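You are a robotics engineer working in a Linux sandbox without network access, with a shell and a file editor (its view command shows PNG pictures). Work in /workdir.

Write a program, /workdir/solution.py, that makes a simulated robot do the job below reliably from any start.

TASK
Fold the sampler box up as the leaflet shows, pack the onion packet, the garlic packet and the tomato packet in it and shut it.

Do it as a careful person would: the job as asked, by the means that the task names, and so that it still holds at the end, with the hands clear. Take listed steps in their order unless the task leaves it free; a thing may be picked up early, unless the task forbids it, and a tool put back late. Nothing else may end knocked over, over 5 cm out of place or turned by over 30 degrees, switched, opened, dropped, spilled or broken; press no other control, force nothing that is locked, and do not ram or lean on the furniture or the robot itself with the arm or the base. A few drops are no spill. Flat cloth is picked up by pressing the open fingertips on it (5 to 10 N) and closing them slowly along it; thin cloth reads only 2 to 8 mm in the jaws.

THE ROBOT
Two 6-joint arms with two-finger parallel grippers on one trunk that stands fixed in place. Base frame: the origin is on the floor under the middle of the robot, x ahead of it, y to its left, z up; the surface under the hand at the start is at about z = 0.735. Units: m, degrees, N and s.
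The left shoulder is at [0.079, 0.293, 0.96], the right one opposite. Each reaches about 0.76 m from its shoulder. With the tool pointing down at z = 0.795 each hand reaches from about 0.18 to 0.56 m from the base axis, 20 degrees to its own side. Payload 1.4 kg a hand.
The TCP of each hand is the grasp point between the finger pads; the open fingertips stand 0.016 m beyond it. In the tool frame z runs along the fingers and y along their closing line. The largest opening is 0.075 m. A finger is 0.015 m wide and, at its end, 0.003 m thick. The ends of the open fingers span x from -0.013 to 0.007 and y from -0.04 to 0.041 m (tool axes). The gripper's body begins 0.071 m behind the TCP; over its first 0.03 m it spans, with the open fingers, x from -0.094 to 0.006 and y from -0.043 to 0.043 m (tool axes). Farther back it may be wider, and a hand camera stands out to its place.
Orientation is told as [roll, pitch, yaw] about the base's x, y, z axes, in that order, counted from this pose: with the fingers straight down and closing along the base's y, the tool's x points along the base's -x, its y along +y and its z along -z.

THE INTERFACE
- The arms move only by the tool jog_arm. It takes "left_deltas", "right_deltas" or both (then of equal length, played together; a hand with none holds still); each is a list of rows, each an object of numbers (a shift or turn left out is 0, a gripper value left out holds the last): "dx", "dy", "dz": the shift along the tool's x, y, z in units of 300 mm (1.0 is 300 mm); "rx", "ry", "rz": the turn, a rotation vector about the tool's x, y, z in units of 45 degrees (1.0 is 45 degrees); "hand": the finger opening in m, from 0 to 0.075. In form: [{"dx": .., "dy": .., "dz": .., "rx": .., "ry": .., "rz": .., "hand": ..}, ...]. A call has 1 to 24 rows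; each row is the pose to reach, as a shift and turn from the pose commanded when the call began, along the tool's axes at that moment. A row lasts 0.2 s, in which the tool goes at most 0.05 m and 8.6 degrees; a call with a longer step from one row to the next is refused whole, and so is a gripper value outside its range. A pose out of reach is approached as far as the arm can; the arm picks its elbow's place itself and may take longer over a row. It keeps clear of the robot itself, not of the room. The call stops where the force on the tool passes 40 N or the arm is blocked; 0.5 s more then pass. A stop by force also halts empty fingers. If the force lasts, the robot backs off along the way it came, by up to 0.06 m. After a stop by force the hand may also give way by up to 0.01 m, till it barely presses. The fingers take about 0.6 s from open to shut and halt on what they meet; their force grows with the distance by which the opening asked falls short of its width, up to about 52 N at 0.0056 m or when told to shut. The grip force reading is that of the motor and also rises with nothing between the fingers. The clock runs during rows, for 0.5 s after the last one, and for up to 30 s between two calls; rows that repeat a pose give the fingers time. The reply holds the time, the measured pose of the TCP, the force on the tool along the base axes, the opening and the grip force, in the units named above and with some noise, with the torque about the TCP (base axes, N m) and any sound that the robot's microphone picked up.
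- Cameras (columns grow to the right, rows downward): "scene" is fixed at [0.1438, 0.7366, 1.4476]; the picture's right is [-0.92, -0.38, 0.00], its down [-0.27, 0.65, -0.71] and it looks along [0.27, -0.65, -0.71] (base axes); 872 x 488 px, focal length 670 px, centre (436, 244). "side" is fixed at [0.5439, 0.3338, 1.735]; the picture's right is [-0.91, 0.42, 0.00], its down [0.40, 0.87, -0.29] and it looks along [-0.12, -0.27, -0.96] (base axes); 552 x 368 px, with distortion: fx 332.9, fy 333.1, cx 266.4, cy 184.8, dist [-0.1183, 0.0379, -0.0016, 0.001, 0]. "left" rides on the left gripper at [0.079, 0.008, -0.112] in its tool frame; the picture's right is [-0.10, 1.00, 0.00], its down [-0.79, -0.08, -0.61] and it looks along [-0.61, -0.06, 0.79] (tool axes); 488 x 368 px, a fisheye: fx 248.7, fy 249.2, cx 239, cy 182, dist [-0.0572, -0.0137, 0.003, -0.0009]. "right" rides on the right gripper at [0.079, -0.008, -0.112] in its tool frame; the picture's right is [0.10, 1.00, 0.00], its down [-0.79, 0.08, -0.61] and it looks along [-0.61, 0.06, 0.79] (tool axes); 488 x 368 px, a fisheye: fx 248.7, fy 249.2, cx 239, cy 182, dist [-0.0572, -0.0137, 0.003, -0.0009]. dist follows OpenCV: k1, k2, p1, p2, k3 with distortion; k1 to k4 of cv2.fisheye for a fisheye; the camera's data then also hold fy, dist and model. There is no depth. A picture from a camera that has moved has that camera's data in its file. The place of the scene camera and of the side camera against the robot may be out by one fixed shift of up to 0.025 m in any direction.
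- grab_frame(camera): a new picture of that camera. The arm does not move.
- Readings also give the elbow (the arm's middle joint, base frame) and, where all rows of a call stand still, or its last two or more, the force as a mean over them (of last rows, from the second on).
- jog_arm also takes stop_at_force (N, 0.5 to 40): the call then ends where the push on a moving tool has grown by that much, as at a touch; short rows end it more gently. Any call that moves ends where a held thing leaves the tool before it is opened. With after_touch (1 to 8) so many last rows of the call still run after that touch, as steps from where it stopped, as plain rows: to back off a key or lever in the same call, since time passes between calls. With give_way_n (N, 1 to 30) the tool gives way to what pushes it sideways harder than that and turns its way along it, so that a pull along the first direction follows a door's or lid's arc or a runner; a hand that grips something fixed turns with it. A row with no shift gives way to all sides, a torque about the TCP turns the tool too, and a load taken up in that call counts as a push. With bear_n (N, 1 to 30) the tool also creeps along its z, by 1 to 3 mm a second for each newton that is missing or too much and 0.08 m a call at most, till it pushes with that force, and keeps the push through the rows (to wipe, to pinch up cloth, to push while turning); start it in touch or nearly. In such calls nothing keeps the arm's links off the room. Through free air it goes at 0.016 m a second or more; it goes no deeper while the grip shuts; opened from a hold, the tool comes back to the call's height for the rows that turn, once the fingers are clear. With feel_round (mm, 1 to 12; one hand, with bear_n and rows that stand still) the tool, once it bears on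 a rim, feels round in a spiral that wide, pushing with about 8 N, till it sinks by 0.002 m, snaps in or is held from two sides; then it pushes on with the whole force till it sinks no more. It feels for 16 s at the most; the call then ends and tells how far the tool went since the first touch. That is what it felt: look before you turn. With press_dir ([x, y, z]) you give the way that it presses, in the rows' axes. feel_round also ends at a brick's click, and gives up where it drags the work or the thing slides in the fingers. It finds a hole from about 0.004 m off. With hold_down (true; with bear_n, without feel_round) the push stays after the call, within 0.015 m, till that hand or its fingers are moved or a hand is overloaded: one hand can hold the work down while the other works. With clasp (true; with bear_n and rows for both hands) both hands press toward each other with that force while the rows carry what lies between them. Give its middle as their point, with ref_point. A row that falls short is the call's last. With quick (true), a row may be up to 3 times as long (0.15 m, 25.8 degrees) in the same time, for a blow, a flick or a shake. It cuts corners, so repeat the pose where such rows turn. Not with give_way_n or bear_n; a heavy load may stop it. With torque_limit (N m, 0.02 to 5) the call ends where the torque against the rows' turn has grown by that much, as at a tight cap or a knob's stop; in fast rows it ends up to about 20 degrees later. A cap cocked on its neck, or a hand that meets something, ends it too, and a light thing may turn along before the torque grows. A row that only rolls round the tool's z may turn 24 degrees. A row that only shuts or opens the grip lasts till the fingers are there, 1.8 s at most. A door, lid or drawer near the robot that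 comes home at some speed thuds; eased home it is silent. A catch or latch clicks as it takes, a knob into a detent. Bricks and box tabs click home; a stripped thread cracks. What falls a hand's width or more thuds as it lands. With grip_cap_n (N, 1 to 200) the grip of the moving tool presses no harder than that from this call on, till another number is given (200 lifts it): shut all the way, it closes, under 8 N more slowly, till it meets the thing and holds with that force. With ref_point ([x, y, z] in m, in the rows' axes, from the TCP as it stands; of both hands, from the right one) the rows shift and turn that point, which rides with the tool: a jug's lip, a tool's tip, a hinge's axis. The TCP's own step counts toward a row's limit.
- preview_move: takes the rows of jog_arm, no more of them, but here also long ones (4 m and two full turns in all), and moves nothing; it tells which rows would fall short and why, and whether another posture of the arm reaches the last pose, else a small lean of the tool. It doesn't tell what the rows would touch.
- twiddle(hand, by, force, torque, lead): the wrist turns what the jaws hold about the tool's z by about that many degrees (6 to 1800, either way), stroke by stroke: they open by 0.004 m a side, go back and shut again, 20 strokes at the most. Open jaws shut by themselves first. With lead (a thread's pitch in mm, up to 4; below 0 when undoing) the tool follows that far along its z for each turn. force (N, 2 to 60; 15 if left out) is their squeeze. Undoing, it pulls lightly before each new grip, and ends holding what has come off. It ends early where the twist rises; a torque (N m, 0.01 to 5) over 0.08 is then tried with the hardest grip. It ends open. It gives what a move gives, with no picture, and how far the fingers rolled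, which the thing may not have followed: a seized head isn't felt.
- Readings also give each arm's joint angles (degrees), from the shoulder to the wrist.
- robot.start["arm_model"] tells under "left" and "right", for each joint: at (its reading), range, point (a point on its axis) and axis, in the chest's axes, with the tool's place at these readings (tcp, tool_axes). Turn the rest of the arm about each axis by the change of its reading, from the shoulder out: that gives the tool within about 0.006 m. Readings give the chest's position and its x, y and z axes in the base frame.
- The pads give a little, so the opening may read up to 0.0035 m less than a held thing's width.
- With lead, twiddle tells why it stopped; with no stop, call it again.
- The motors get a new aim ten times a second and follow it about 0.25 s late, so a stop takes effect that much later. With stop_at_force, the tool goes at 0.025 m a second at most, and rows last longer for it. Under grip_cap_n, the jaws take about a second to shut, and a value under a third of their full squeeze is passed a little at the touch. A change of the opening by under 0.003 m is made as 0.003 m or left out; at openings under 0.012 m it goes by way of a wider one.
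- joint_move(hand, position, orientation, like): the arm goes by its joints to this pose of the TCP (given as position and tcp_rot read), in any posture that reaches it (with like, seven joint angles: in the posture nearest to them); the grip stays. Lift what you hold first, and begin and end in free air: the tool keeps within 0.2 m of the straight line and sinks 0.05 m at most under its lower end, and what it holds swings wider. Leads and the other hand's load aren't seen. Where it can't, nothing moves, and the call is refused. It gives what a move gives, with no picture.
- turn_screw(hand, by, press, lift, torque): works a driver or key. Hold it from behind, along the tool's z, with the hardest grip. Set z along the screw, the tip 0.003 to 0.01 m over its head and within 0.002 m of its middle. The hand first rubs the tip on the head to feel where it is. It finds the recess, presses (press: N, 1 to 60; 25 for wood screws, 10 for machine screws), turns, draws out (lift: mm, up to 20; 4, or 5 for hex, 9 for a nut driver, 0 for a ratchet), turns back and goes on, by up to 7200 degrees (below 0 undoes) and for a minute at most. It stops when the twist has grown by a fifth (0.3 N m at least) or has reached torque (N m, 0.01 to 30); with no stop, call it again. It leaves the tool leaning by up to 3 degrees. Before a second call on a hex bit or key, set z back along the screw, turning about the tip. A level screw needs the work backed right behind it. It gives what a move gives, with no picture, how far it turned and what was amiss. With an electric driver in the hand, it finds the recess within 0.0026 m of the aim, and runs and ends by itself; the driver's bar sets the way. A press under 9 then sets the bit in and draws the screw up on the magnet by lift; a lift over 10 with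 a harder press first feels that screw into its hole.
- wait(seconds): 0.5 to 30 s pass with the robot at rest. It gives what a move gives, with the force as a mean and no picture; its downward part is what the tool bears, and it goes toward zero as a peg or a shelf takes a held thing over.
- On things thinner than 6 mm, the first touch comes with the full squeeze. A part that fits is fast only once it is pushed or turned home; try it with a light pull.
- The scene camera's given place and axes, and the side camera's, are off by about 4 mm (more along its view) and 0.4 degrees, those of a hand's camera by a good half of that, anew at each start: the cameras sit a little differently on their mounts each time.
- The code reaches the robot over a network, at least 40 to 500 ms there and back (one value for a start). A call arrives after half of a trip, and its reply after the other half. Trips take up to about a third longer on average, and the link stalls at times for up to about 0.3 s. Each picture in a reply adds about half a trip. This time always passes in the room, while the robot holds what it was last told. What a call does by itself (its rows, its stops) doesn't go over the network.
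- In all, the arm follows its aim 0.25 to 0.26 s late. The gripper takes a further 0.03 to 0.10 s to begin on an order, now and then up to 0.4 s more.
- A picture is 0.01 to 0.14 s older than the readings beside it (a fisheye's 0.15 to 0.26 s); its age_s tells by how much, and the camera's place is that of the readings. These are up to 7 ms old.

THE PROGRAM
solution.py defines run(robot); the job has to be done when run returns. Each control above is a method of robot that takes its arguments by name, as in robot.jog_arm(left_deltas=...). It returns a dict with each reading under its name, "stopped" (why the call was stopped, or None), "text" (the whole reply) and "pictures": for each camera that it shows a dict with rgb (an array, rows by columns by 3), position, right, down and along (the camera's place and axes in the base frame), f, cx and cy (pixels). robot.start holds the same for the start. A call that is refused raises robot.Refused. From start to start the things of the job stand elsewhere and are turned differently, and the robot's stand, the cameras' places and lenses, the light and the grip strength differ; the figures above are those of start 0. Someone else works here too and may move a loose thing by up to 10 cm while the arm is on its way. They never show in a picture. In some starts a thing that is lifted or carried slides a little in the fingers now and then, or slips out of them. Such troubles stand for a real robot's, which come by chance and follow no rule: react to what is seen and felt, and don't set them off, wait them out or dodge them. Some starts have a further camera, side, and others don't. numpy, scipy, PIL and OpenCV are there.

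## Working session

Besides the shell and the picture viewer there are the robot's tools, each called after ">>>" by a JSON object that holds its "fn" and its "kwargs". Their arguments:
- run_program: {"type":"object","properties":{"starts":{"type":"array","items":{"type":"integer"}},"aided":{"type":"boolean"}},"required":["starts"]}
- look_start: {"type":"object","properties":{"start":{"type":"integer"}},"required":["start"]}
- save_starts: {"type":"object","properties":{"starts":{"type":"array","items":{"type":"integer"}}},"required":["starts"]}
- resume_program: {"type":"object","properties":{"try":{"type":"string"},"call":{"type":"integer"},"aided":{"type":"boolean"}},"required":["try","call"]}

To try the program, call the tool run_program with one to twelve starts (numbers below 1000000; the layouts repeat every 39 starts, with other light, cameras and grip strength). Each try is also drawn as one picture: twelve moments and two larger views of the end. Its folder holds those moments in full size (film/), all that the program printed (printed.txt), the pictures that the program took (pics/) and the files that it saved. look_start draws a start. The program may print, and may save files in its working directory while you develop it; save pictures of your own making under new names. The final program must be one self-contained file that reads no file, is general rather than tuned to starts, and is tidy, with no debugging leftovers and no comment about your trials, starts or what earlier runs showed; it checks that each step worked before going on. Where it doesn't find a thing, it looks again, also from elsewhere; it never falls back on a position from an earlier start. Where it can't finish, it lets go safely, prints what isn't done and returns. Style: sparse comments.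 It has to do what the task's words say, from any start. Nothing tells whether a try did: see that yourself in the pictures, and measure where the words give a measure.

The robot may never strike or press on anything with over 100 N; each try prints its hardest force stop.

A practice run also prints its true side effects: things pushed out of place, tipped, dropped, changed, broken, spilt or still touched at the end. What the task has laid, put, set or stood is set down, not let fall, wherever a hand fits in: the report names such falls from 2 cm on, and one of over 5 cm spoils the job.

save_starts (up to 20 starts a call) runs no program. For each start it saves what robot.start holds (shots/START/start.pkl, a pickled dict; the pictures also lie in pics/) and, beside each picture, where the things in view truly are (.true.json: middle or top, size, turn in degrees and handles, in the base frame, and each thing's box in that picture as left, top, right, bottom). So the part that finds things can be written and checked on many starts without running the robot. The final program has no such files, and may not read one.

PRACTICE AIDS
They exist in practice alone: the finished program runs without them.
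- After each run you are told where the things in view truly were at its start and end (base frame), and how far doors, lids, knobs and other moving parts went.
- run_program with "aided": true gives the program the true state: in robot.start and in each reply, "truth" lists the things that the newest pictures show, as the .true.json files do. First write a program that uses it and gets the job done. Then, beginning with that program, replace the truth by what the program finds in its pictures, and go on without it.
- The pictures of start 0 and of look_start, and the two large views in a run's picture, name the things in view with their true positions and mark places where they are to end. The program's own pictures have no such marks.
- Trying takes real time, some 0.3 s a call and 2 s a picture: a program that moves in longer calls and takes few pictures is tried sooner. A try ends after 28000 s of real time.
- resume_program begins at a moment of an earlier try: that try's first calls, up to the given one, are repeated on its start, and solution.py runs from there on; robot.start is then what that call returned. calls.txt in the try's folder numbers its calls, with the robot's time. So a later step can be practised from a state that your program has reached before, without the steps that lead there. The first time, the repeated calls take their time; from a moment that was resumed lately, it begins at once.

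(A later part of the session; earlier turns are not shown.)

```bash
cd /workdir && cp solution.py final_097.py && sed -n 1640,2158p solution.py
```

```text
                if free_a and free_b and between.min() > least and route[-2:] not in barred:
                    cost += 30 * np.maximum(0.07 - between, 0).mean()
                    heapq.heappush(queue, (cost + length[here][1, 1], cost, route, True))
            elif here == (1, 1):
                return route
            else:
                done.add(here)
                for node, step in np.ndenumerate(length[here] + cost + 0.1):
                    heapq.heappush(queue, (step + length[node][1, 1], step, route + [node], False))
        raise Trouble('no clear way for the arms')

    def travel(self, **goals):
        """Bring hands to Ways in free air, round each other and over the card."""
        arms, barred = list(self.arms.values()), []
        if self.box and any(hand_off_card(self.box, way.T, way.jaw) < -0.001 for way in goals.values()):
            raise Trouble('the box is in the way')
        ends = [arm.reaching(goals[h].T, posture(arm, goals[h].T)[0]) if h in goals else arm.q_goal for h, arm in self.arms.items()]
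        grips = [goals[h].grip if h in goals and h != self.laden else arm.jaw for h, arm in self.arms.items()]
        stops = [self.stops(arm.name, arm.q_goal, end) for arm, end in zip(arms, ends)]

        def along(route, k, shares):
            return [stops[k][a[k]] + (stops[k][b[k]] - stops[k][a[k]]) * s for a, b in zip(route, route[1:]) for s in shares(a, b)]

        def allowed(route):
            shares = np.linspace(0, 1, 24 // (len(route) - 1) + 1)[1:]
            return self.rig.allowed(**{arm.name: [Way(arm.fk(q + arm.offset)) for q in along(route, k, lambda a, b: shares)] for k, arm in enumerate(arms)})

        def eased(a, b):
            span = max(np.abs((stops[k][b[k]] - stops[k][a[k]]) * [14, 14, 11, 8.5, 8.5, 8.5]).max() for k in (0, 1))
            s = np.linspace(0, 1, int(span) + 3)[1:]
            return s + 0.6 * s * (1 - s) * (2 * s - 1)
        while True:
            route = self.route(stops, [max(arm.opening, grip) for arm, grip in zip(arms, grips)], barred)
            if allowed(route):
                break
            if len(barred) > 7:
                raise Trouble('no clear way for the arms')
            end = next((n for n in range(2, len(route)) if not allowed(route[:n])), len(route))
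            barred.append(route[end - 2:end])
        for arm in arms:
            arm.lag = LAG.copy()
        self.rig.follow({arm.name: [(q, grips[k], np.zeros(6)) for q in along(route, k, eased)] for k, arm in enumerate(arms)})

    def may_visit(self, hand, poses):
        """Whether the robot would take a hand straight to the first of some poses and on through the others."""
        arm = self.arms[hand]
        before = arm.fk(np.linspace(arm.q_goal + arm.offset, posture(arm, poses[0])[0], 8)[1:-1])
        return self.rig.allowed(**{hand: [Way(T) for T in (*before, *poses)]})

    def park(self):
        self.travel(**{h: Way(self.parks[h], 0.075) for h in HANDS})

    def recover(self):
        """Open the hands unless one carries a packet, draw them off whatever they touch, and park them."""
        for h, arm in self.arms.items():
            for step in range(5):
                low = arm.tool[2, 3] < TABLE + 0.13
                with contextlib.suppress(Trouble):
                    if low and step == 0 and 0.0015 < arm.opening < 0.07 and h != self.laden:
                        self.rig.move(0.08, squeeze=200, **{h: [Way(arm.tool, min(arm.opening + 0.02 + 0.05 * (arm.opening > 0.014), 0.075))] * 2})
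                    elif low and step:
                        way = Way(arm.tool, arm.jaw)
                        self.rig.move(0.08, **{h: [way.back(0.04) if self.rig.allowed(**{h: [way.back(0.04)]}) else way.free(0.03 * EZ)]})
        for _ in range(3):
            with contextlib.suppress(Trouble):
                self.park()
                break
        for h, arm in self.arms.items():
            if not arm.synced or gap(arm.tool, self.parks[h])[0] > 0.05:
                with contextlib.suppress(Trouble):
                    self.rig.jump(h, shifted(self.parks[h], 0.01 * EZ))

    # ------------------------------------------------------------ looking

    def viewpoint(self, hand, point, roll=0, height=0.17, lean=(0, 0), avoid=None):
        """A pose in easy reach from which a hand's camera has the point well in its picture."""
        arm = self.arms[hand]
        frame = facing(arm, point)
        options = []
        for back, out, rise in itertools.product(np.arange(0, 0.4, 0.02), (0, 12, 24), (0, 0.05)):
            R = leaning(frame, 90 + roll, lean[0] + out, lean[1])
            options.append((back + out / 300 + 2 * rise, pose(R, point + (height + rise) * EZ + (back + 0.3 * height - 0.03) * frame[:3, 1])))
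        T = np.array([T for _, T in options])
        spare, spheres = limb(arm, T, 0.075)
        room = self.room_for(hand, T, 0.075).min(-1)
        score = np.minimum(spare, 12) / 20 - [c for c, _ in options] + 10 * np.minimum(room - 0.01, 0) - (room < 0)
        if avoid is not None:
            score += 20 * np.minimum(apart(spheres, avoid) - 0.07, 0)
        return Way(T[score.argmax()], 0.075)

    def gaze(self, point, hands=HANDS, **how):
        """Pictures of a point from the hands, which go where they see it; the nearer hand has the first choice."""
        goals, avoid = {h: Way(self.parks[h], 0.075) for h in HANDS}, None
        for h in sorted(hands, key=lambda h: np.linalg.norm(self.arms[h].points[0] - point)):
            if len(hands) == 1:
                avoid = limb(self.arms[other(h)], self.parks[other(h)], 0.075)[1]
            view = self.viewpoint(h, point, avoid=avoid, **how)
            spheres = limb(self.arms[h], view.T, 0.075)[1]
            if avoid is None or apart(spheres, avoid) > 0.06:
                goals[h], avoid = view, spheres
        try:
            self.travel(**goals)
        except Trouble:
            self.recover()
        return [self.rig.picture(h) for h in hands]

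    def survey(self):
        """Find the blank, and take from views of it how the arms and cameras truly stand."""
        rig, arms = self.rig, list(self.arms.values())
        for h, arm in self.arms.items():
            rig.jump(h, shifted(arm.tool, 0.01 * EZ))
        near = [rig.picture(h) for h in HANDS]
        self.park()
        for _ in range(3):
            fixed, cams = [[rig.picture(c)] for c in rig.cameras], []
            self.box = locate(near + [shots[0] for shots in fixed], Box.lying(0.4, 0.1, 0), range(-180, 180, 6), 0.6)
            for h in HANDS:
                for roll, height, lean in VIEWS:
                    cams += self.gaze(carry(self.box.T, mm(0, 50, 0)), [h], roll=roll, height=height, lean=lean)
                for c, shots in zip(rig.cameras, fixed):
                    shots.append(rig.picture(c))
            cams = [max(shots, key=lambda cam: support([cam], self.box)[1] * (1.3 if cam is shots[0] else 1)) for shots in fixed] + cams
            self.box = fit(cams, self.box, reaches=(24, 16, 10, 6, 4, 3, 2, 2), sway=(0.0015, 0.005), arms=arms)
            if min(agreement(cams[-4:], self.box), agreement(cams[-8:-4], self.box)) > 0.6:
                break
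            for arm in arms:
                arm.offset, arm.seat = np.zeros(6), np.eye(4)
            self.park()
            near = [rig.picture(h) for h in HANDS]
        else:
            raise Trouble('the blank is not to be seen')
        rig.places = {c: cam.T for c, cam in zip(rig.cameras, cams)}
        self.packets = {name: find_packet(cams, name, (0.48, -0.15), 0.36, 0.004)[0] for name in PACKETS}
        self.packets = {name: self.seek(name) for name in PACKETS}
        self.table = map_table(cams, self.box, self.packets.values())

    def seek(self, name):
        """Where a packet lies: looked for where it was, then all over the table from several places."""
        spots = [self.packets.get(name, self.box.T)[:3, 3], self.box.T[:3, 3], *(np.array([0.45, y, TABLE]) for y in (-0.3, -0.1, 0.1, 0.3))]
        for spot, roll in zip(spots * 2, [0] * len(spots) + [60] * len(spots)):
            cams = self.gaze(spot, ['left' if spot[1] > 0.05 else 'right'], roll=roll)
            packet, score = find_packet(cams, name, spot, 0.16)
            if score > 0.45:
                if self.table is None or self.table.at(self.table.tray, packet[:3, 3]):
                    return packet
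                return find_packet(cams, name, packet[:3, 3], 0.03, height=TABLE + 0.002)[0]
        raise Trouble('the %s packet is not to be seen' % name)

    def track(self, name):
        """Find a packet, and note how far along the box it lies or else where it is on the table.
        One that was let go in the box and shows nowhere else has tipped over in there."""
        try:
            packet = self.packets[name] = self.seek(name)
        except Trouble:
            if name in self.packed:
                return
            raise
        x, y, _ = carry(inv(self.box.T), packet[:3, 3])
        self.packed.pop(name, None)
        if abs(x) < 0.082 and abs(y - 0.003) < 0.042:
            self.packed[name] = 1000 * x
            del self.packets[name]
        elif self.box.cast(packet[:3, 3] + EZ, packet[None, :3, 3]).min() == np.inf:
            self.table.add(tray_under([packet]))

    def mind_packets(self):
        """Bring the map up to date with the packets that lie outside the box."""
        if self.packets:
            cams = self.gaze(np.mean([packet[:3, 3] for packet in self.packets.values()], 0), ['right'])
        for name, known in list(self.packets.items()):
            packet, score = find_packet(cams, name, known[:3, 3], 0.03)
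            if score < 0.35 or gap(packet, known)[0] > 0.015:
                self.track(name)

    def measure(self, spans):
        """Find the box anew, with the creases that may have moved within their spans."""
        cams, height = [self.rig.picture(c) for c in HANDS], max(0.17, self.box.cloud()[:, 2].max() - TABLE + 0.075)
        for roll in (0, 50, -50):
            cams += self.gaze(self.box.cloud(list(spans) or ['floor']).mean(0) * [1, 1, 0] + TABLE * EZ, roll=roll, height=height)
            cams += [self.rig.picture(c) for c in self.rig.cameras]
            share, box = read_box(cams, self.box, spans)
            if share < 0.75:
                moved = locate(cams[-2 - len(self.rig.cameras):], box, box.place[2] + np.arange(-42, 43, 6), 0.18 + abs(roll) / 300)
                share, box = max((share, box), read_box(cams, moved, spans), key=lambda found: found[0])
            if share > 0.6:
                self.box = box
                return
            cams = []
        raise Trouble('the box is not to be made out')

    # ------------------------------------------------------------ running strokes

    def ill_luck(self, place):
        """How often the present step has failed with the box at or near a place."""
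        return sum(np.exp(-np.sum((shift_to(failed, place) / [0.06, 0.06, 25]) ** 2)) for failed in self.setbacks)

    def approach(self, task):
        """Bring the hands over the start of the best stroke, and aim it by a last look."""
        trusted = False
        for _ in range(8):
            G, options = planar(self.box.place), task.options(self, self.box.place, 4)
            if not options:
                break
            _, hand, i, hold = options[int(self.ill_luck(self.box.place) + 0.5) % len(options)]
            helper = Way(self.parks[other(hand)], 0.075) if hold is None else Way(shifted(G @ hold, 0.06 * EZ))
            try:
                self.travel(**{hand: task.strokes[i][0][0].moved(G).free(0.045 * EZ), other(hand): helper})
            except Trouble:
                self.setbacks.append(self.box.place)
                self.recover()
                continue
            share, box = read_box([self.rig.picture(c) for c in (hand, 'scene')], self.box, {})
            if share < 0.6 and not trusted:
                self.measure({})
                trusted = gap(G, planar(self.box.place))[0] < 0.01
                continue
            self.box = box
            distance, angle = gap(G, planar(box.place))
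            if distance + angle / 300 > 0.02:
                continue
            G, paths = planar(box.place), []
            for leg in task.strokes[i]:
                paths.append({hand: [way.moved(G) for way in leg]})
                if hold is not None:
                    paths[-1][other(hand)] = [task.holds.beside(hold, way).moved(G) for way in leg]
            whole = {h: [way for path in paths for way in path[h]] for h in paths[0]}
            if self.rig.allowed(**{h: [ways[0].free(0.012 * EZ), *ways[::len(ways) // 22 + 1], ways[-1].free(0.035 * EZ)] for h, ways in whole.items()}):
                return hand, task.strokes[i], paths
            self.setbacks.append(self.box.place)
        raise Trouble('no way to get at the %s' % task.name)

    def perform(self, task):
        hand, legs, paths = self.approach(task)
        off = self.box.T[:3, :3] @ task.holds.off if task.holds else 0
        self.rig.move(**legs[0].options, **{h: [ways[0] if h == hand else ways[0].free(off)] for h, ways in paths[0].items()})
        for h, (way,) in paths[0].items():
            self.arms[h].learn()
            if h != hand:
                self.rig.move(0.08, **{h: [way.but(force=0.2 * way.force, speed=0.015), way]})
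        for leg, path in zip(legs[1:], paths[1:]):
            if not (leg.unless and leg.unless(self.rig, self.arms[hand])):
                self.run(hand, leg, path, task.persist)
        self.rig.move(0.12, **{h: [ways[-1].free(z * EZ) for z in ((0.015, 0.035) if h == hand else (0, 0.06))] for h, ways in paths[-1].items()})
        if not self.arms[hand].synced:
            self.recover()

    def run(self, hand, leg, path, persist):
        pushes = {hand: -EZ, **({other(hand): unit(path[other(hand)][-1].force)} if leg[-1].aid else {})}
        self.extra = {h: self.extra.get(h, 0) * bool(leg.firm) for h in pushes}

        def follow(first, retries=3 * persist):
            more = {h: self.extra[h] * pushes[h] if h in pushes else 0 for h in path}
            try:
                self.rig.move(**{'speed': 0.06, **leg.options}, **{h: [w.but(force=w.force + more[h]) for w in ways[first:]] for h, ways in path.items()})
            except Trouble as trouble:
                if not retries or 'left the tool' not in str(trouble):
                    raise
                follow(max(first, np.argmin([gap(way.T, self.arms[hand].tool)[0] for way in path[hand]])), retries - 1)
        follow(0)
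        for _ in range(4 if leg.firm else 0):
            short = {h: (carry(path[h][-1].T, path[h][-1].at) - carry(self.arms[h].tool, path[h][-1].at)) @ pushes[h] for h in pushes}
            extra = {h: np.clip(self.extra[h] + 190 * short[h], -max(path[h][-1].force @ pushes[h], 0), leg.firm)
                     for h in pushes if not -0.004 < short[h] < 0.003}
            if all(abs(extra[h] - self.extra[h]) < 0.3 for h in extra):
                break
            self.extra.update(extra)
            follow(len(leg) - 1)
        if leg.rest:
            self.rig.rest(leg.rest)
        if leg.finds and not leg.finds[0] < self.arms[hand].opening < leg.finds[1]:
            raise Trouble('the %s hand missed its grip' % hand)

    def slide(self, route):
        """Bring the box along a route, or a part of it; tells whether there was a way."""
        for count in (9, 7, 5, 3):
            task = slide_task(self.box, route[:count])
            if task.options(self, self.box.place):
                self.perform(task)
                self.box = Box.lying(*route[count - 1], self.box.angles)
                self.measure({})
                return True
        return False

    def routes(self, tasks, now):
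        """Routes to places at which a task would cost less than now."""
        searches = [(now - 0.15, *COARSE)] if now < 1.6 else [(1.45, *COARSE), (min(now - 0.15, 2.4), *FINE)]
        for search in searches:
            routes = (route_to(self.table, self.box, place) for place in stations(self, tasks, *search))
            yield from itertools.islice((route for route in routes if route is not None), 10)

    def prepare(self, tasks):
        """The task that goes best, after the box has been brought to where one goes well."""
        if not tasks:
            raise Trouble('it is out of reach')
        for good in (0.9, 1.3, 1.8, 2.5):
            now = min(task.cost(self, self.box.place) for task in tasks) + self.ill_luck(self.box.place) / 4
            if now < good:
                break
            for n, route in enumerate(self.routes(tasks, now)):
                if n == 0 and good == 0.9:
                    self.mind_packets()
                    route = route_to(self.table, self.box, route[-1])
                if route is not None and self.slide(route):
                    break
            else:
                break
        return min(tasks, key=lambda task: task.cost(self, self.box.place))


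# ---------------------------------------------------------------- the job

EARS = [name for name in NAMES if 'ear' in name]
WINGS = [name for name in NAMES if 'wing' in name]


class Job(Crew):
    def mishap(self, trouble):
        """Get clear after a stroke has broken off; unless the card merely slid off the fingers, another is tried next."""
        if 'left the tool' not in str(trouble):
            self.setbacks.append(self.box.place)
        self.recover()

    def attempt(self, tasks, spans, tallest=()):
        """Do whichever of the tasks goes best and see what came of it. spans(name) tells what that may have moved,
        `tallest` the angles at which the card would be most in the way."""
        task = None
        try:
            task = self.prepare(tasks)
            self.perform(task)
            self.box = self.box.bent(dict(tallest))
        except Trouble as trouble:
            self.mishap(trouble)
        self.measure(spans(task.name) if task else {})

    def bend(self, goals, make, spans, tries):
        """Work on creases until each of them rests beyond its goal."""
        def lack():
            return {name: goal - self.bend_of(name) for name, goal in goals.items() if self.bend_of(name) < goal}
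        self.setbacks = []
        for _ in range(tries):
            before, setbacks = lack(), len(self.setbacks)
            if not before:
                return
            self.attempt([make(name) for name in before], spans)
            if len(lack()) < len(before) or sum(lack().values()) < sum(before.values()) - 2.5:
                self.setbacks = []
            elif len(self.setbacks) == setbacks:
                self.setbacks.append(self.box.place)
        if lack():
            raise Trouble('the %s will not stay folded' % min(lack()))

    def bend_of(self, name):
        return self.box.slope(name) if name == 'inner wall' else self.box.angles[name]

    def upward(self, name):
        return {name: (max(self.box.angles[name] - 20, -5), 112)}

    def fold_sides(self):
        self.bend({'left side': 78, 'right side': 78}, lambda name: nip_task(self.box, name, 160), self.upward, 24)

    def fold_ears(self, names=EARS, back=60):
        self.bend({name: 60 if 'front' in name else back for name in names}, lambda name: ear_task(self.box, name, 135 if 'front' in name else 170),
                  lambda name: {PANELS[name].parent: (65, 95), **self.upward(name)}, 3 * len(names) + 6)

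    def lock_front(self):
        spans = {'left side': (65, 95), 'right side': (65, 95), 'front wall': (0, 95), 'wall top': (0, 185)}
        self.setbacks = []
        for _ in range(12):
            if self.box.angles['front wall'] > 78:
                break
            if self.box.angles['front wall'] < 28:
                if self.box.slope('inner wall') < 55:
                    self.bend({'inner wall': 55}, lambda name: nip_task(self.box, name, 138), lambda name: self.upward('wall top'), 18)
                self.attempt([lift_task(self.box)], lambda name: {**spans, 'front wall': (0, 66), 'wall top': (0, 100)})
            else:
                self.attempt([roll_task(self.box)], lambda name: spans)
        else:
            raise Trouble('the front wall will not stay up')
        self.box = self.box.bent({**dict.fromkeys(STANDING, 90)})
        self.setbacks = []
        for n, y in enumerate((-64.5, -61, -64.5, -67, -61)):
            self.attempt([click_task(self.box, y)], lambda name: {})
            if self.rig.clicks and n > len(self.setbacks):
                break
        self.measure({'front wall': (20, 95), 'wall top': (60, 185)})
        if self.box.angles['front wall'] < 78:
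            raise Trouble('the front wall is not locked')
        self.box = self.box.bent({**dict.fromkeys(STANDING, 90)})

    def tuck_back_ears(self):
        self.fold_ears([name for name in EARS if 'back' in name], 85)

    def fold_lid_edges(self):
        def top(name):
            return 105 if name == 'lid flap' else 170 if self.box.angles[name] < 30 else 163
        self.bend({**dict.fromkeys(WINGS, 90), 'lid flap': 50}, lambda name: nip_task(self.box, name, top(name)), self.upward, 18)

    def raise_back(self):
        self.bend({'back wall': 34}, lambda name: back_task(self.box), lambda name: {'back wall': (0, 70), 'lid': (-12, 25)}, 8)

    def take(self, name, task, deeper):
        """Grip a packet and lift it. Gives the Way at which it was gripped."""
        hand, packet = task.hands[0], self.packets[name]
        self.travel(**{hand: Way(shifted(packet @ task.take, 0.08 * EZ), 0.073), other(hand): Way(self.parks[other(hand)], 0.075)})
        cams = [self.rig.picture(hand)]
        seen = {n: find_packet(cams, n, known[:3, 3], 0.05, 0.0015, known[2, 3]) for n, known in self.packets.items()}
        found, score = seen.pop(name)
        across, along, _ = carry(inv(found), packet[:3, 3])
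        if score < 0.36 or abs(across) > 0.025 or gap(found, packet)[1] > 15:
            raise Trouble('the %s packet is not where it was' % name)
        shift, jaw = straddle(found, [T for T, score in seen.values() if score > 0.45])
        way = Way(shifted(found @ task.take, shift + found[:3, 1] * (along - np.clip(along, -0.012, 0.012)) - deeper * EZ), jaw)
        self.rig.move(0.08, **{hand: [way.free(0.035 * EZ)]})
        self.arms[hand].learn()
        self.rig.move(0.05, **{hand: [way]})
        way = way.but(jaw=0.052, order=0)
        self.rig.move(squeeze=10, **{hand: [way]})
        self.rig.rest(0.5)
        if not self.holds_packet(hand):
            raise Trouble('the %s hand missed the %s packet' % (hand, name))
        self.rig.move(0.08, **{hand: [way.free(0.1 * EZ)]})
        return way

    def holds_packet(self, hand):
        return 0.044 < self.arms[hand].opening < 0.055

    def free_slot(self):
        """How far along the box the next packet is to lie, and whether it has to lie on another."""
        def room(x):
            return min([abs(x - taken) for taken in self.packed.values()], default=np.inf)
        slot = max(range(-58, 59, 2), key=room)
        return (slot, False) if room(slot) >= 44 else (np.clip(min(self.packed.values(), key=abs), -50, 50), True)

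    def stow(self, name, misses):
        """Carry a packet to the freest place in the box; if that fails, lay it back where it came from."""
        slot, stacked = self.free_slot()
        tasks = pack_tasks(self, self.packets[name], slot, stacked)
        if misses < 6:
            tasks = [task for task in tasks if self.may_visit(task.hands[0], shifted(task.fetching[::-1], mm(-4, 0, -4)))] or tasks
        task = self.prepare(tasks[misses // 2 % max(len(tasks), 1):])
        for packed in list(self.packed):
            self.track(packed)
        if abs(self.free_slot()[0] - slot) > 6:
            raise Trouble('the packets have shifted in the box')
        hand, way = task.hands[0], self.take(name, task, 0.002 * min(misses, 2))
        self.laden = hand
        try:
            self.perform(task)
            self.packed[name] = slot
            del self.packets[name]
        except Trouble:
            self.rig.rest(1)
            if self.holds_packet(hand):
                self.recover()
                self.travel(**{hand: way.free(0.1 * EZ)})
                self.rig.move(0.05, **{hand: [way, way.but(jaw=0.073, order=None), Way(shifted(way.T, 0.07 * EZ), 0.073)]})
            raise
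        finally:
            self.laden = None

    def pack(self):
        for _ in range(2):
            for name in list(self.packets):
                self.pack_one(name)
        if self.packets:
            raise Trouble('the %s packet has left the box' % min(self.packets))

    def pack_one(self, name):
        self.setbacks = []
        for misses in range(9):
            self.track(name)
            if name in self.packed:
                return
            try:
                self.stow(name, misses)
            except Trouble as trouble:
                self.mishap(trouble)
            self.measure({})
        raise Trouble('the %s packet is not in the box' % name)

    def shut(self):
        self.setbacks = []
        for _ in range(6):
            self.attempt([shut_task(self.box)], lambda name: {'back wall': (22, 92), 'lid': (-6, 100), 'lid flap': (0, 100)}, {'back wall': 60, 'lid': 56})
            if self.box.slope('lid') > 171:
                return
        raise Trouble('the lid will not stay shut')

    def check_wings(self):
        self.measure(dict.fromkeys(WINGS, (-25, 100)))
        for name in WINGS:
            if self.box.angles[name] < 45:
                raise Trouble('the %s has not gone into the box' % name)

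    def steps(self):
        return [self.survey, self.fold_sides, self.fold_ears, self.lock_front, self.tuck_back_ears, self.fold_lid_edges, self.raise_back,
                self.pack, self.shut, self.check_wings]

    def carry_out(self, step):
        """Do a step, and once more if it goes wrong. Gives what is amiss then, or None."""
        for _ in range(2):
            try:
                return step()
            except Exception as trouble:
                amiss = trouble
                self.recover()
        return amiss


def run(robot):
    job = Job(robot)
    steps = job.steps()
    for n, step in enumerate(steps):
        amiss = job.carry_out(step)
        if amiss:
            print('Stopped: %s. Not done: %s.' % (amiss, ', '.join(left.__name__.replace('_', ' ') for left in steps[n:])))
            return
    job.recover()
    print('The box is folded, packed and shut.')
```

>>> {"fn": "run_program", "kwargs": {"starts": [190,191,192,194,223,213,196,199,202,205,208,217]}}

```text
start 190: the program ran to its end; ended at 1787 s after 1333 calls; force stops 0; side effects: none; picture: runs/097_start190/film.png
truly, at the start (base frame, m): sampler box middle [0.292, 0.226, 0.736], turned -74.0 degrees; onion packet middle [0.421, -0.221, 0.751], turned 100.0 degrees; sampler box inside top [0.293, 0.227, 0.738], turned -74.0 degrees; garlic packet middle [0.401, -0.135, 0.751], turned 103.0 degrees; tomato packet middle [0.381, -0.049, 0.751], turned 106.0 degrees; packet tray middle [0.401, -0.135, 0.74], turned 13.0 degrees; sampler box right side middle [0.325, 0.111, 0.736], turned to 0.0 degrees (shut 90.0, open 0.0); sampler box right front ear middle [0.234, 0.085, 0.736], turned to -0.0 degrees (shut 90.0, open 0.0); sampler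 box front wall middle [0.202, 0.201, 0.736], turned to -0.0 degrees (shut 90.0, open 0.0); sampler box right back ear middle [0.413, 0.137, 0.736], turned to 0.0 degrees (shut 90.0, open 0.0); sampler box wall top middle [0.177, 0.193, 0.736], turned to -0.0 degrees (shut 90.0, open 0.0); sampler box back wall middle [0.381, 0.252, 0.736], turned to -0.0 degrees (shut 90.0, open 0.0); sampler box inner wall middle [0.151, 0.186, 0.736], turned to -0.0 degrees (shut 90.0, open 0.0); sampler box left side middle [0.258, 0.342, 0.736], turned to 0.0 degrees (shut 90.0, open 0.0); sampler box left front ear middle [0.167, 0.315, 0.736], turned to -0.0 degrees (shut 90.0, open 0.0); sampler box right lid wing middle [0.498, 0.172, 0.736], turned to 0.0 degrees (shut 90.0, open 0.0)
truly, at the end (base frame, m): sampler box inside top [0.355, 0.115, 0.738], turned 27.0 degrees; sampler box back wall middle [0.323, 0.176, 0.76], turned to 87.5 degrees (shut 90.0, open 0.0); sampler box lid middle [0.352, 0.12, 0.781], turned to 94.8 degrees (shut 90.0, open 0.0); sampler box right lid wing middle [0.434, 0.16, 0.763], turned to 91.5 degrees (shut 90.0, open 0.0); sampler box right side middle [0.441, 0.158, 0.76], turned to 89.7 degrees (shut 90.0, open 0.0); packet tray middle [0.401, -0.135, 0.74], turned 13.0 degrees; sampler box left lid wing middle [0.272, 0.075, 0.763], turned to 90.7 degrees (shut 90.0, open 0.0); sampler box left side middle [0.269, 0.069, 0.76], turned to 89.7 degrees (shut 90.0, open 0.0); sampler box wall top middle [0.386, 0.055, 0.783], turned to 90.7 degrees (shut 90.0, open 0.0); sampler box inner wall middle [0.384, 0.058, 0.76], turned to 88.4 degrees (shut 90.0, open 0.0); sampler box front wall middle [0.387, 0.052, 0.76], turned to 89.4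 degrees (shut 90.0, open 0.0)
truly, parts that move: sampler box right side turns from 90 (shut) to 0 (open) degrees: 0 at the start, 0 to 138.7 on the way, 89.7 at the end; sampler box right front ear turns from 90 (shut) to 0 (open) degrees: -0 at the start, -5.9 to 124.2 on the way, 89.6 at the end; sampler box front wall turns from 90 (shut) to 0 (open) degrees: -0 at the start, -0.2 to 92.2 on the way, 89.4 at the end; sampler box right back ear turns from 90 (shut) to 0 (open) degrees: 0 at the start, -6.1 to 163.3 on the way, 89.4 at the end; sampler box wall top turns from 90 (shut) to 0 (open) degrees: -0 at the start, -0 to 121.4 on the way, 90.7 at the end; sampler box back wall turns from 90 (shut) to 0 (open) degrees: -0 at the start, -1 to 90.6 on the way, 87.5 at the end; sampler box inner wall turns from 90 (shut) to 0 (open) degrees: -0 at the start, -7 to 109.9 on the way, 88.4 at the end; sampler box left side turns from 90 (shut) to 0 (open) degrees: 0 at the start, 0 to 146.3 on the way, 89.7 at the end
The box is folded, packed and shut.

start 191: the program ran to its end; ended at 2050 s after 1274 calls; force stops 0; side effects: none; picture: runs/097_start191/film.png
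truly, at the start (base frame, m): sampler box middle [0.428, 0.065, 0.736], turned -46.0 degrees; onion packet middle [0.52, -0.315, 0.751], turned 159.0 degrees; sampler box inside top [0.429, 0.066, 0.738], turned -46.0 degrees; garlic packet middle [0.437, -0.287, 0.751], turned 162.0 degrees; tomato packet middle [0.353, -0.259, 0.751], turned 165.0 degrees; sampler box left front ear middle [0.276, 0.085, 0.736], turned to -0.0 degrees (shut 90.0, open 0.0); sampler box inner wall middle [0.323, -0.037, 0.736], turned to 0.0 degrees (shut 90.0, open 0.0); sampler box wall top middle [0.342, -0.018, 0.736], turned to -0.0 degrees (shut 90.0, open 0.0); sampler box front wall middle [0.361, 0.0, 0.736], turned to -0.0 degrees (shut 90.0, open 0.0); sampler box left side middle [0.344, 0.151, 0.736], turned to 0.0 degrees (shut 90.0, open 0.0); packet tray middle [0.437, -0.287, 0.74], turned 72.0 degrees; sampler box right front ear middle [0.443, -0.087, 0.736], turned to -0.0 degrees (shut 90.0, open 0.0); sampler box left back ear middle [0.411, 0.215, 0.736], turned to 0.0 degrees (shut 90.0, open 0.0); sampler box right side middle [0.512, -0.021, 0.736], turned to 0.0 degrees (shut 90.0, open 0.0); sampler box back wall middle [0.494, 0.13, 0.736], turned to -0.0 degrees (shut 90.0, open 0.0); sampler box right back ear middle [0.578, 0.043, 0.736], turned to 0.0 degrees (shut 90.0, open 0.0)
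truly, at the end (base frame, m): sampler box inside top [0.284, 0.005, 0.738], turned -3.0 degrees; packet tray middle [0.437, -0.287, 0.74], turned 72.0 degrees; sampler box wall top middle [0.28, -0.062, 0.784], turned to 90.5 degrees (shut 90.0, open 0.0); sampler box back wall middle [0.288, 0.074, 0.76], turned to 87.5 degrees (shut 90.0, open 0.0); sampler box front wall middle [0.28, -0.066, 0.76], turned to 89.4 degrees (shut 90.0, open 0.0); sampler box inner wall middle [0.28, -0.058, 0.76], turned to 88.7 degrees (shut 90.0, open 0.0); sampler box lid middle [0.284, 0.011, 0.78], turned to 95.4 degrees (shut 90.0, open 0.0); sampler box left lid wing middle [0.192, 0.014, 0.762], turned to 89.2 degrees (shut 90.0, open 0.0); sampler box right side middle [0.38, -0.002, 0.76], turned to 89.7 degrees (shut 90.0, open 0.0); sampler box left side middle [0.187, 0.009, 0.76], turned to 89.7 degrees (shut 90.0, open 0.0)
truly, parts that move: sampler box left front ear turns from 90 (shut) to 0 (open) degrees: -0 at the start, -2.3 to 124.4 on the way, 89.6 at the end; sampler box inner wall turns from 90 (shut) to 0 (open) degrees: 0 at the start, -10.4 to 110.1 on the way, 88.7 at the end; sampler box wall top turns from 90 (shut) to 0 (open) degrees: -0 at the start, -0.3 to 115.7 on the way, 90.5 at the end; sampler box front wall turns from 90 (shut) to 0 (open) degrees: -0 at the start, -3.8 to 90.6 on the way, 89.4 at the end; sampler box left side turns from 90 (shut) to 0 (open) degrees: 0 at the start, 0 to 136.3 on the way, 89.7 at the end; sampler box right front ear turns from 90 (shut) to 0 (open) degrees: -0 at the start, -18.6 to 114.2 on the way, 89.6 at the end; sampler box left back ear turns from 90 (shut) to 0 (open) degrees: 0 at the start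, -2.4 to 167.5 on the way, 89.6 at the end; sampler box right side turns from 90 (shut) to 0 (open) degrees: 0 at the start, 0 to 144.9 on the way, 89.7 at the end
The box is folded, packed and shut.

start 192: the program ran to its end; ended at 1561 s after 1128 calls; force stops 0; side effects: none; picture: runs/097_start192/film.png
truly, at the start (base frame, m): sampler box middle [0.355, -0.016, 0.736], turned -74.0 degrees; onion packet middle [0.373, -0.427, 0.751], turned 70.0 degrees; sampler box inside top [0.357, -0.015, 0.738], turned -74.0 degrees; garlic packet middle [0.399, -0.342, 0.751], turned 73.0 degrees; tomato packet middle [0.424, -0.258, 0.751], turned 76.0 degrees; sampler box front wall middle [0.266, -0.041, 0.736], turned to -0.0 degrees (shut 90.0, open 0.0); sampler box wall top middle [0.24, -0.048, 0.736], turned to -0.0 degrees (shut 90.0, open 0.0); sampler box left front ear middle [0.231, 0.074, 0.736], turned to -0.0 degrees (shut 90.0, open 0.0); sampler box inner wall middle [0.215, -0.055, 0.736], turned to -0.0 degrees (shut 90.0, open 0.0); sampler box left side middle [0.323, 0.1, 0.736], turned to 0.0 degrees (shut 90.0, open 0.0); sampler box back wall middle [0.445, 0.01, 0.736], turned to -0.0 degrees (shut 90.0, open 0.0); sampler box right front ear middle [0.297, -0.157, 0.736], turned to -0.0 degrees (shut 90.0, open 0.0); sampler box left back ear middle [0.411, 0.125, 0.736], turned to 0.0 degrees (shut 90.0, open 0.0); sampler box right side middle [0.388, -0.131, 0.736], turned to 0.0 degrees (shut 90.0, open 0.0); packet tray middle [0.399, -0.342, 0.74], turned -17.0 degrees; sampler box right back ear middle [0.477, -0.106, 0.736], turned to 0.0 degrees (shut 90.0, open 0.0)
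truly, at the end (base frame, m): sampler box middle [0.354, 0.026, 0.736], turned -19.0 degrees; sampler box inside top [0.355, 0.027, 0.738], turned -19.0 degrees; packet tray middle [0.399, -0.342, 0.74], turned -17.0 degrees; sampler box back wall middle [0.377, 0.092, 0.76], turned to 87.5 degrees (shut 90.0, open 0.0); sampler box left lid wing middle [0.269, 0.061, 0.762], turned to 91.0 degrees (shut 90.0, open 0.0); sampler box left side middle [0.263, 0.057, 0.76], turned to 89.9 degrees (shut 90.0, open 0.0); sampler box lid middle [0.357, 0.032, 0.78], turned to 95.4 degrees (shut 90.0, open 0.0); sampler box wall top middle [0.333, -0.037, 0.784], turned to 87.0 degrees (shut 90.0, open 0.0); sampler box front wall middle [0.331, -0.04, 0.76], turned to 89.4 degrees (shut 90.0, open 0.0); sampler box inner wall middle [0.334, -0.033, 0.761], turned to 92.1 degrees (shut 90.0, open 0.0); sampler box right side middle [0.446, -0.006, 0.76], turned to 89.7 degrees (shut 90.0, open 0.0)
truly, parts that move: sampler box front wall turns from 90 (shut) to 0 (open) degrees: -0 at the start, -0.5 to 93.1 on the way, 89.4 at the end; sampler box wall top turns from 90 (shut) to 0 (open) degrees: -0 at the start, -0.3 to 89.5 on the way, 87 at the end; sampler box left front ear turns from 90 (shut) to 0 (open) degrees: -0 at the start, -26.7 to 123.6 on the way, 89.6 at the end; sampler box inner wall turns from 90 (shut) to 0 (open) degrees: -0 at the start, -11.1 to 128.3 on the way, 92.1 at the end; sampler box left side turns from 90 (shut) to 0 (open) degrees: 0 at the start, 0 to 147.9 on the way, 89.9 at the end; sampler box back wall turns from 90 (shut) to 0 (open) degrees: -0 at the start, -2 to 90.6 on the way, 87.5 at the end; sampler box right front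 ear turns from 90 (shut) to 0 (open) degrees: -0 at the start, -23.4 to 124.9 on the way, 89.6 at the end; sampler box left back ear turns from 90 (shut) to 0 (open) degrees: 0 at the start, -27 to 169 on the way, 89.4 at the end
The box is folded, packed and shut.

start 194: the program ran to its end; ended at 1553 s after 1087 calls; force stops 1, the hardest at 40 N; side effects: none; picture: runs/097_start194/film.png
truly, at the start (base frame, m): sampler box middle [0.394, 0.213, 0.736], turned -68.0 degrees; onion packet middle [0.322, -0.274, 0.751], turned 52.0 degrees; sampler box inside top [0.396, 0.213, 0.738], turned -68.0 degrees; garlic packet middle [0.372, -0.202, 0.751], turned 55.0 degrees; tomato packet middle [0.422, -0.13, 0.751], turned 58.0 degrees; sampler box right front ear middle [0.351, 0.066, 0.736], turned to -0.0 degrees (shut 90.0, open 0.0); sampler box wall top middle [0.283, 0.168, 0.736], turned to -0.0 degrees (shut 90.0, open 0.0); sampler box front wall middle [0.308, 0.178, 0.736], turned to -0.0 degrees (shut 90.0, open 0.0); sampler box inner wall middle [0.259, 0.158, 0.736], turned to 0.0 degrees (shut 90.0, open 0.0); sampler box right side middle [0.439, 0.101, 0.736], turned to 0.0 degrees (shut 90.0, open 0.0); sampler box left front ear middle [0.261, 0.289, 0.736], turned to -0.0 degrees (shut 90.0, open 0.0); sampler box right back ear middle [0.524, 0.136, 0.736], turned to 0.0 degrees (shut 90.0, open 0.0); sampler box back wall middle [0.48, 0.247, 0.736], turned to -0.0 degrees (shut 90.0, open 0.0); sampler box left side middle [0.35, 0.324, 0.736], turned to 0.0 degrees (shut 90.0, open 0.0); sampler box left back ear middle [0.435, 0.358, 0.736], turned to 0.0 degrees (shut 90.0, open 0.0); sampler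 box right lid wing middle [0.605, 0.179, 0.736], turned to 0.0 degrees (shut 90.0, open 0.0)
truly, at the end (base frame, m): sampler box middle [0.344, 0.082, 0.736], turned -1.0 degrees; sampler box inside top [0.344, 0.084, 0.738], turned -1.0 degrees; packet tray middle [0.372, -0.202, 0.74], turned -35.0 degrees; sampler box left back ear middle [0.275, 0.149, 0.76], turned to 89.4 degrees (shut 90.0, open 0.0); sampler box back wall middle [0.345, 0.152, 0.76], turned to 87.5 degrees (shut 90.0, open 0.0); sampler box lid middle [0.344, 0.089, 0.781], turned to 95.1 degrees (shut 90.0, open 0.0); sampler box left lid wing middle [0.253, 0.088, 0.763], turned to 94.9 degrees (shut 90.0, open 0.0); sampler box left side middle [0.247, 0.083, 0.76], turned to 89.7 degrees (shut 90.0, open 0.0); sampler box right lid wing middle [0.435, 0.086, 0.763], turned to 91.8 degrees (shut 90.0, open 0.0); sampler box right side middle [0.44, 0.081, 0.76], turned to 89.7 degrees (shut 90.0, open 0.0); sampler box wall top middle [0.343, 0.016, 0.783], turned to 91.7 degrees (shut 90.0, open 0.0); sampler box inner wall middle [0.343, 0.02, 0.76], turned to 87.5 degrees (shut 90.0, open 0.0); sampler box front wall middle [0.343, 0.013, 0.76], turned to 89.4 degrees (shut 90.0, open 0.0)
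truly, parts that move: sampler box right front ear turns from 90 (shut) to 0 (open) degrees: -0 at the start, -26.2 to 122.9 on the way, 89.6 at the end; sampler box wall top turns from 90 (shut) to 0 (open) degrees: -0 at the start, -0.4 to 103.9 on the way, 91.7 at the end; sampler box front wall turns from 90 (shut) to 0 (open) degrees: -0 at the start, -0.2 to 91.7 on the way, 89.4 at the end; sampler box inner wall turns from 90 (shut) to 0 (open) degrees: 0 at the start, -7.8 to 107.2 on the way, 87.5 at the end; sampler box right side turns from 90 (shut) to 0 (open) degrees: 0 at the start, 0 to 147.7 on the way, 89.7 at the end; sampler box left front ear turns from 90 (shut) to 0 (open) degrees: -0 at the start, -4 to 123.8 on the way, 89.6 at the end; sampler box right back ear turns from 90 (shut) to 0 (open) degrees: 0 at the start, -26.6 to 164.7 on the way, 89.4 at the end; sampler box back wall turns from 90 (shut) to 0 (open) degrees: -0 at the start, -1.1 to 90.6 on the way, 87.5 at the end
The box is folded, packed and shut.

start 223: the program ran to its end; ended at 1932 s after 1223 calls; force stops 1, the hardest at 40 N; side effects: none; picture: runs/097_start223/film.png
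truly, at the start (base frame, m): sampler box middle [0.464, 0.077, 0.736], turned -81.0 degrees; onion packet middle [0.678, -0.231, 0.751], turned -116.0 degrees; sampler box inside top [0.465, 0.078, 0.738], turned -81.0 degrees; garlic packet middle [0.644, -0.312, 0.751], turned -113.0 degrees; tomato packet middle [0.61, -0.393, 0.751], turned -110.0 degrees; sampler box inner wall middle [0.319, 0.054, 0.736], turned to -0.0 degrees (shut 90.0, open 0.0); sampler box wall top middle [0.345, 0.058, 0.736], turned to -0.0 degrees (shut 90.0, open 0.0); sampler box front wall middle [0.372, 0.062, 0.736], turned to -0.0 degrees (shut 90.0, open 0.0); sampler box left front ear middle [0.35, 0.18, 0.736], turned to -0.0 degrees (shut 90.0, open 0.0); sampler box right front ear middle [0.389, -0.056, 0.736], turned to -0.0 degrees (shut 90.0, open 0.0); sampler box left side middle [0.444, 0.196, 0.736], turned to 0.0 degrees (shut 90.0, open 0.0); sampler box right side middle [0.483, -0.041, 0.736], turned to 0.0 degrees (shut 90.0, open 0.0); packet tray middle [0.644, -0.312, 0.74], turned 157.0 degrees; sampler box back wall middle [0.555, 0.093, 0.736], turned to -0.0 degrees (shut 90.0, open 0.0); sampler box left back ear middle [0.535, 0.211, 0.736], turned to 0.0 degrees (shut 90.0, open 0.0); sampler box right back ear middle [0.574, -0.026, 0.736], turned to 0.0 degrees (shut 90.0, open 0.0)
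truly, at the end (base frame, m): sampler box middle [0.45, 0.023, 0.736], turned -164.0 degrees; sampler box inside top [0.45, 0.021, 0.738], turned -164.0 degrees; sampler box wall top middle [0.431, 0.086, 0.784], turned to 89.1 degrees (shut 90.0, open 0.0); sampler box front wall middle [0.43, 0.089, 0.76], turned to 89.4 degrees (shut 90.0, open 0.0); sampler box inner wall middle [0.432, 0.083, 0.761], turned to 90.0 degrees (shut 90.0, open 0.0); sampler box lid flap middle [0.433, 0.078, 0.758], turned to 84.2 degrees (shut 90.0, open 0.0); sampler box right lid wing middle [0.364, -0.007, 0.763], turned to 95.6 degrees (shut 90.0, open 0.0); sampler box lid middle [0.451, 0.016, 0.78], turned to 95.4 degrees (shut 90.0, open 0.0); sampler box right side middle [0.357, -0.004, 0.76], turned to 89.7 degrees (shut 90.0, open 0.0); sampler box back wall middle [0.469, -0.044, 0.76], turned to 87.5 degrees (shut 90.0, open 0.0); packet tray middle [0.644, -0.312, 0.74], turned 157.0 degrees; sampler box left side middle [0.542, 0.05, 0.76], turned to 89.7 degrees (shut 90.0, open 0.0)
truly, parts that move: sampler box inner wall turns from 90 (shut) to 0 (open) degrees: -0 at the start, -9.5 to 109.6 on the way, 90 at the end; sampler box wall top turns from 90 (shut) to 0 (open) degrees: -0 at the start, -0.2 to 113.3 on the way, 89.1 at the end; sampler box front wall turns from 90 (shut) to 0 (open) degrees: -0 at the start, -0.5 to 91.2 on the way, 89.4 at the end; sampler box left front ear turns from 90 (shut) to 0 (open) degrees: -0 at the start, -6.3 to 123.8 on the way, 89.6 at the end; sampler box right front ear turns from 90 (shut) to 0 (open) degrees: -0 at the start, -5.8 to 122.9 on the way, 89.6 at the end; sampler box left side turns from 90 (shut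) to 0 (open) degrees: 0 at the start, 0 to 138.9 on the way, 89.7 at the end; sampler box right side turns from 90 (shut) to 0 (open) degrees: 0 at the start, 0 to 138.5 on the way, 89.7 at the end; sampler box back wall turns from 90 (shut) to 0 (open) degrees: -0 at the start, -4.1 to 90.6 on the way, 87.5 at the end
The box is folded, packed and shut.

start 213: the program ran to its end; ended at 1557 s after 1098 calls; force stops 0; side effects: none; picture: runs/097_start213/film.png
truly, at the start (base frame, m): sampler box middle [0.332, 0.177, 0.736], turned -108.0 degrees; onion packet middle [0.377, -0.124, 0.751], turned -142.0 degrees; sampler box inside top [0.334, 0.177, 0.738], turned -108.0 degrees; garlic packet middle [0.311, -0.182, 0.751], turned -139.0 degrees; tomato packet middle [0.245, -0.24, 0.751], turned -136.0 degrees; packet tray middle [0.311, -0.182, 0.74], turned 131.0 degrees; sampler box back wall middle [0.42, 0.149, 0.736], turned to -0.0 degrees (shut 90.0, open 0.0); sampler box front wall middle [0.244, 0.206, 0.736], turned to -0.0 degrees (shut 90.0, open 0.0); sampler box left side middle [0.369, 0.292, 0.736], turned to 0.0 degrees (shut 90.0, open 0.0); sampler box right side middle [0.295, 0.063, 0.736], turned to 0.0 degrees (shut 90.0, open 0.0); sampler box left back ear middle [0.457, 0.263, 0.736], turned to 0.0 degrees (shut 90.0, open 0.0); sampler box wall top middle [0.218, 0.215, 0.736], turned to -0.0 degrees (shut 90.0, open 0.0); sampler box right back ear middle [0.383, 0.035, 0.736], turned to 0.0 degrees (shut 90.0, open 0.0); sampler box left front ear middle [0.279, 0.321, 0.736], turned to -0.0 degrees (shut 90.0, open 0.0); sampler box inner wall middle [0.193, 0.223, 0.736], turned to 0.0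 degrees (shut 90.0, open 0.0); sampler box lid middle [0.504, 0.122, 0.736], turned to -0.0 degrees (shut 90.0, open 0.0)
truly, at the end (base frame, m): sampler box inside top [0.306, 0.033, 0.738], turned 18.0 degrees; packet tray middle [0.311, -0.182, 0.74], turned 131.0 degrees; sampler box back wall middle [0.285, 0.098, 0.76], turned to 87.5 degrees (shut 90.0, open 0.0); sampler box lid middle [0.304, 0.038, 0.78], turned to 95.4 degrees (shut 90.0, open 0.0); sampler box wall top middle [0.327, -0.031, 0.783], turned to 92.3 degrees (shut 90.0, open 0.0); sampler box right side middle [0.398, 0.062, 0.76], turned to 89.7 degrees (shut 90.0, open 0.0); sampler box front wall middle [0.328, -0.034, 0.76], turned to 89.4 degrees (shut 90.0, open 0.0); sampler box inner wall middle [0.326, -0.028, 0.76], turned to 86.8 degrees (shut 90.0, open 0.0); sampler box left lid wing middle [0.219, 0.008, 0.762], turned to 95.4 degrees (shut 90.0, open 0.0); sampler box left side middle [0.215, 0.002, 0.76], turned to 89.7 degrees (shut 90.0, open 0.0)
truly, parts that move: sampler box back wall turns from 90 (shut) to 0 (open) degrees: -0 at the start, -3.6 to 90.6 on the way, 87.5 at the end; sampler box front wall turns from 90 (shut) to 0 (open) degrees: -0 at the start, -0.1 to 93.5 on the way, 89.4 at the end; sampler box left side turns from 90 (shut) to 0 (open) degrees: 0 at the start, 0 to 140.8 on the way, 89.7 at the end; sampler box right side turns from 90 (shut) to 0 (open) degrees: 0 at the start, 0 to 137.6 on the way, 89.7 at the end; sampler box left back ear turns from 90 (shut) to 0 (open) degrees: 0 at the start, -9.9 to 162.2 on the way, 89.4 at the end; sampler box wall top turns from 90 (shut) to 0 (open) degrees: -0 at the start, -0 to 116.4 on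 the way, 92.3 at the end; sampler box right back ear turns from 90 (shut) to 0 (open) degrees: 0 at the start, -4.4 to 165.1 on the way, 89.5 at the end; sampler box left front ear turns from 90 (shut) to 0 (open) degrees: -0 at the start, -9.6 to 125 on the way, 89.6 at the end
The box is folded, packed and shut.

start 196: the program ran to its end; ended at 2069 s after 1539 calls; force stops 1, the hardest at 40 N; side effects: none; picture: runs/097_start196/film.png
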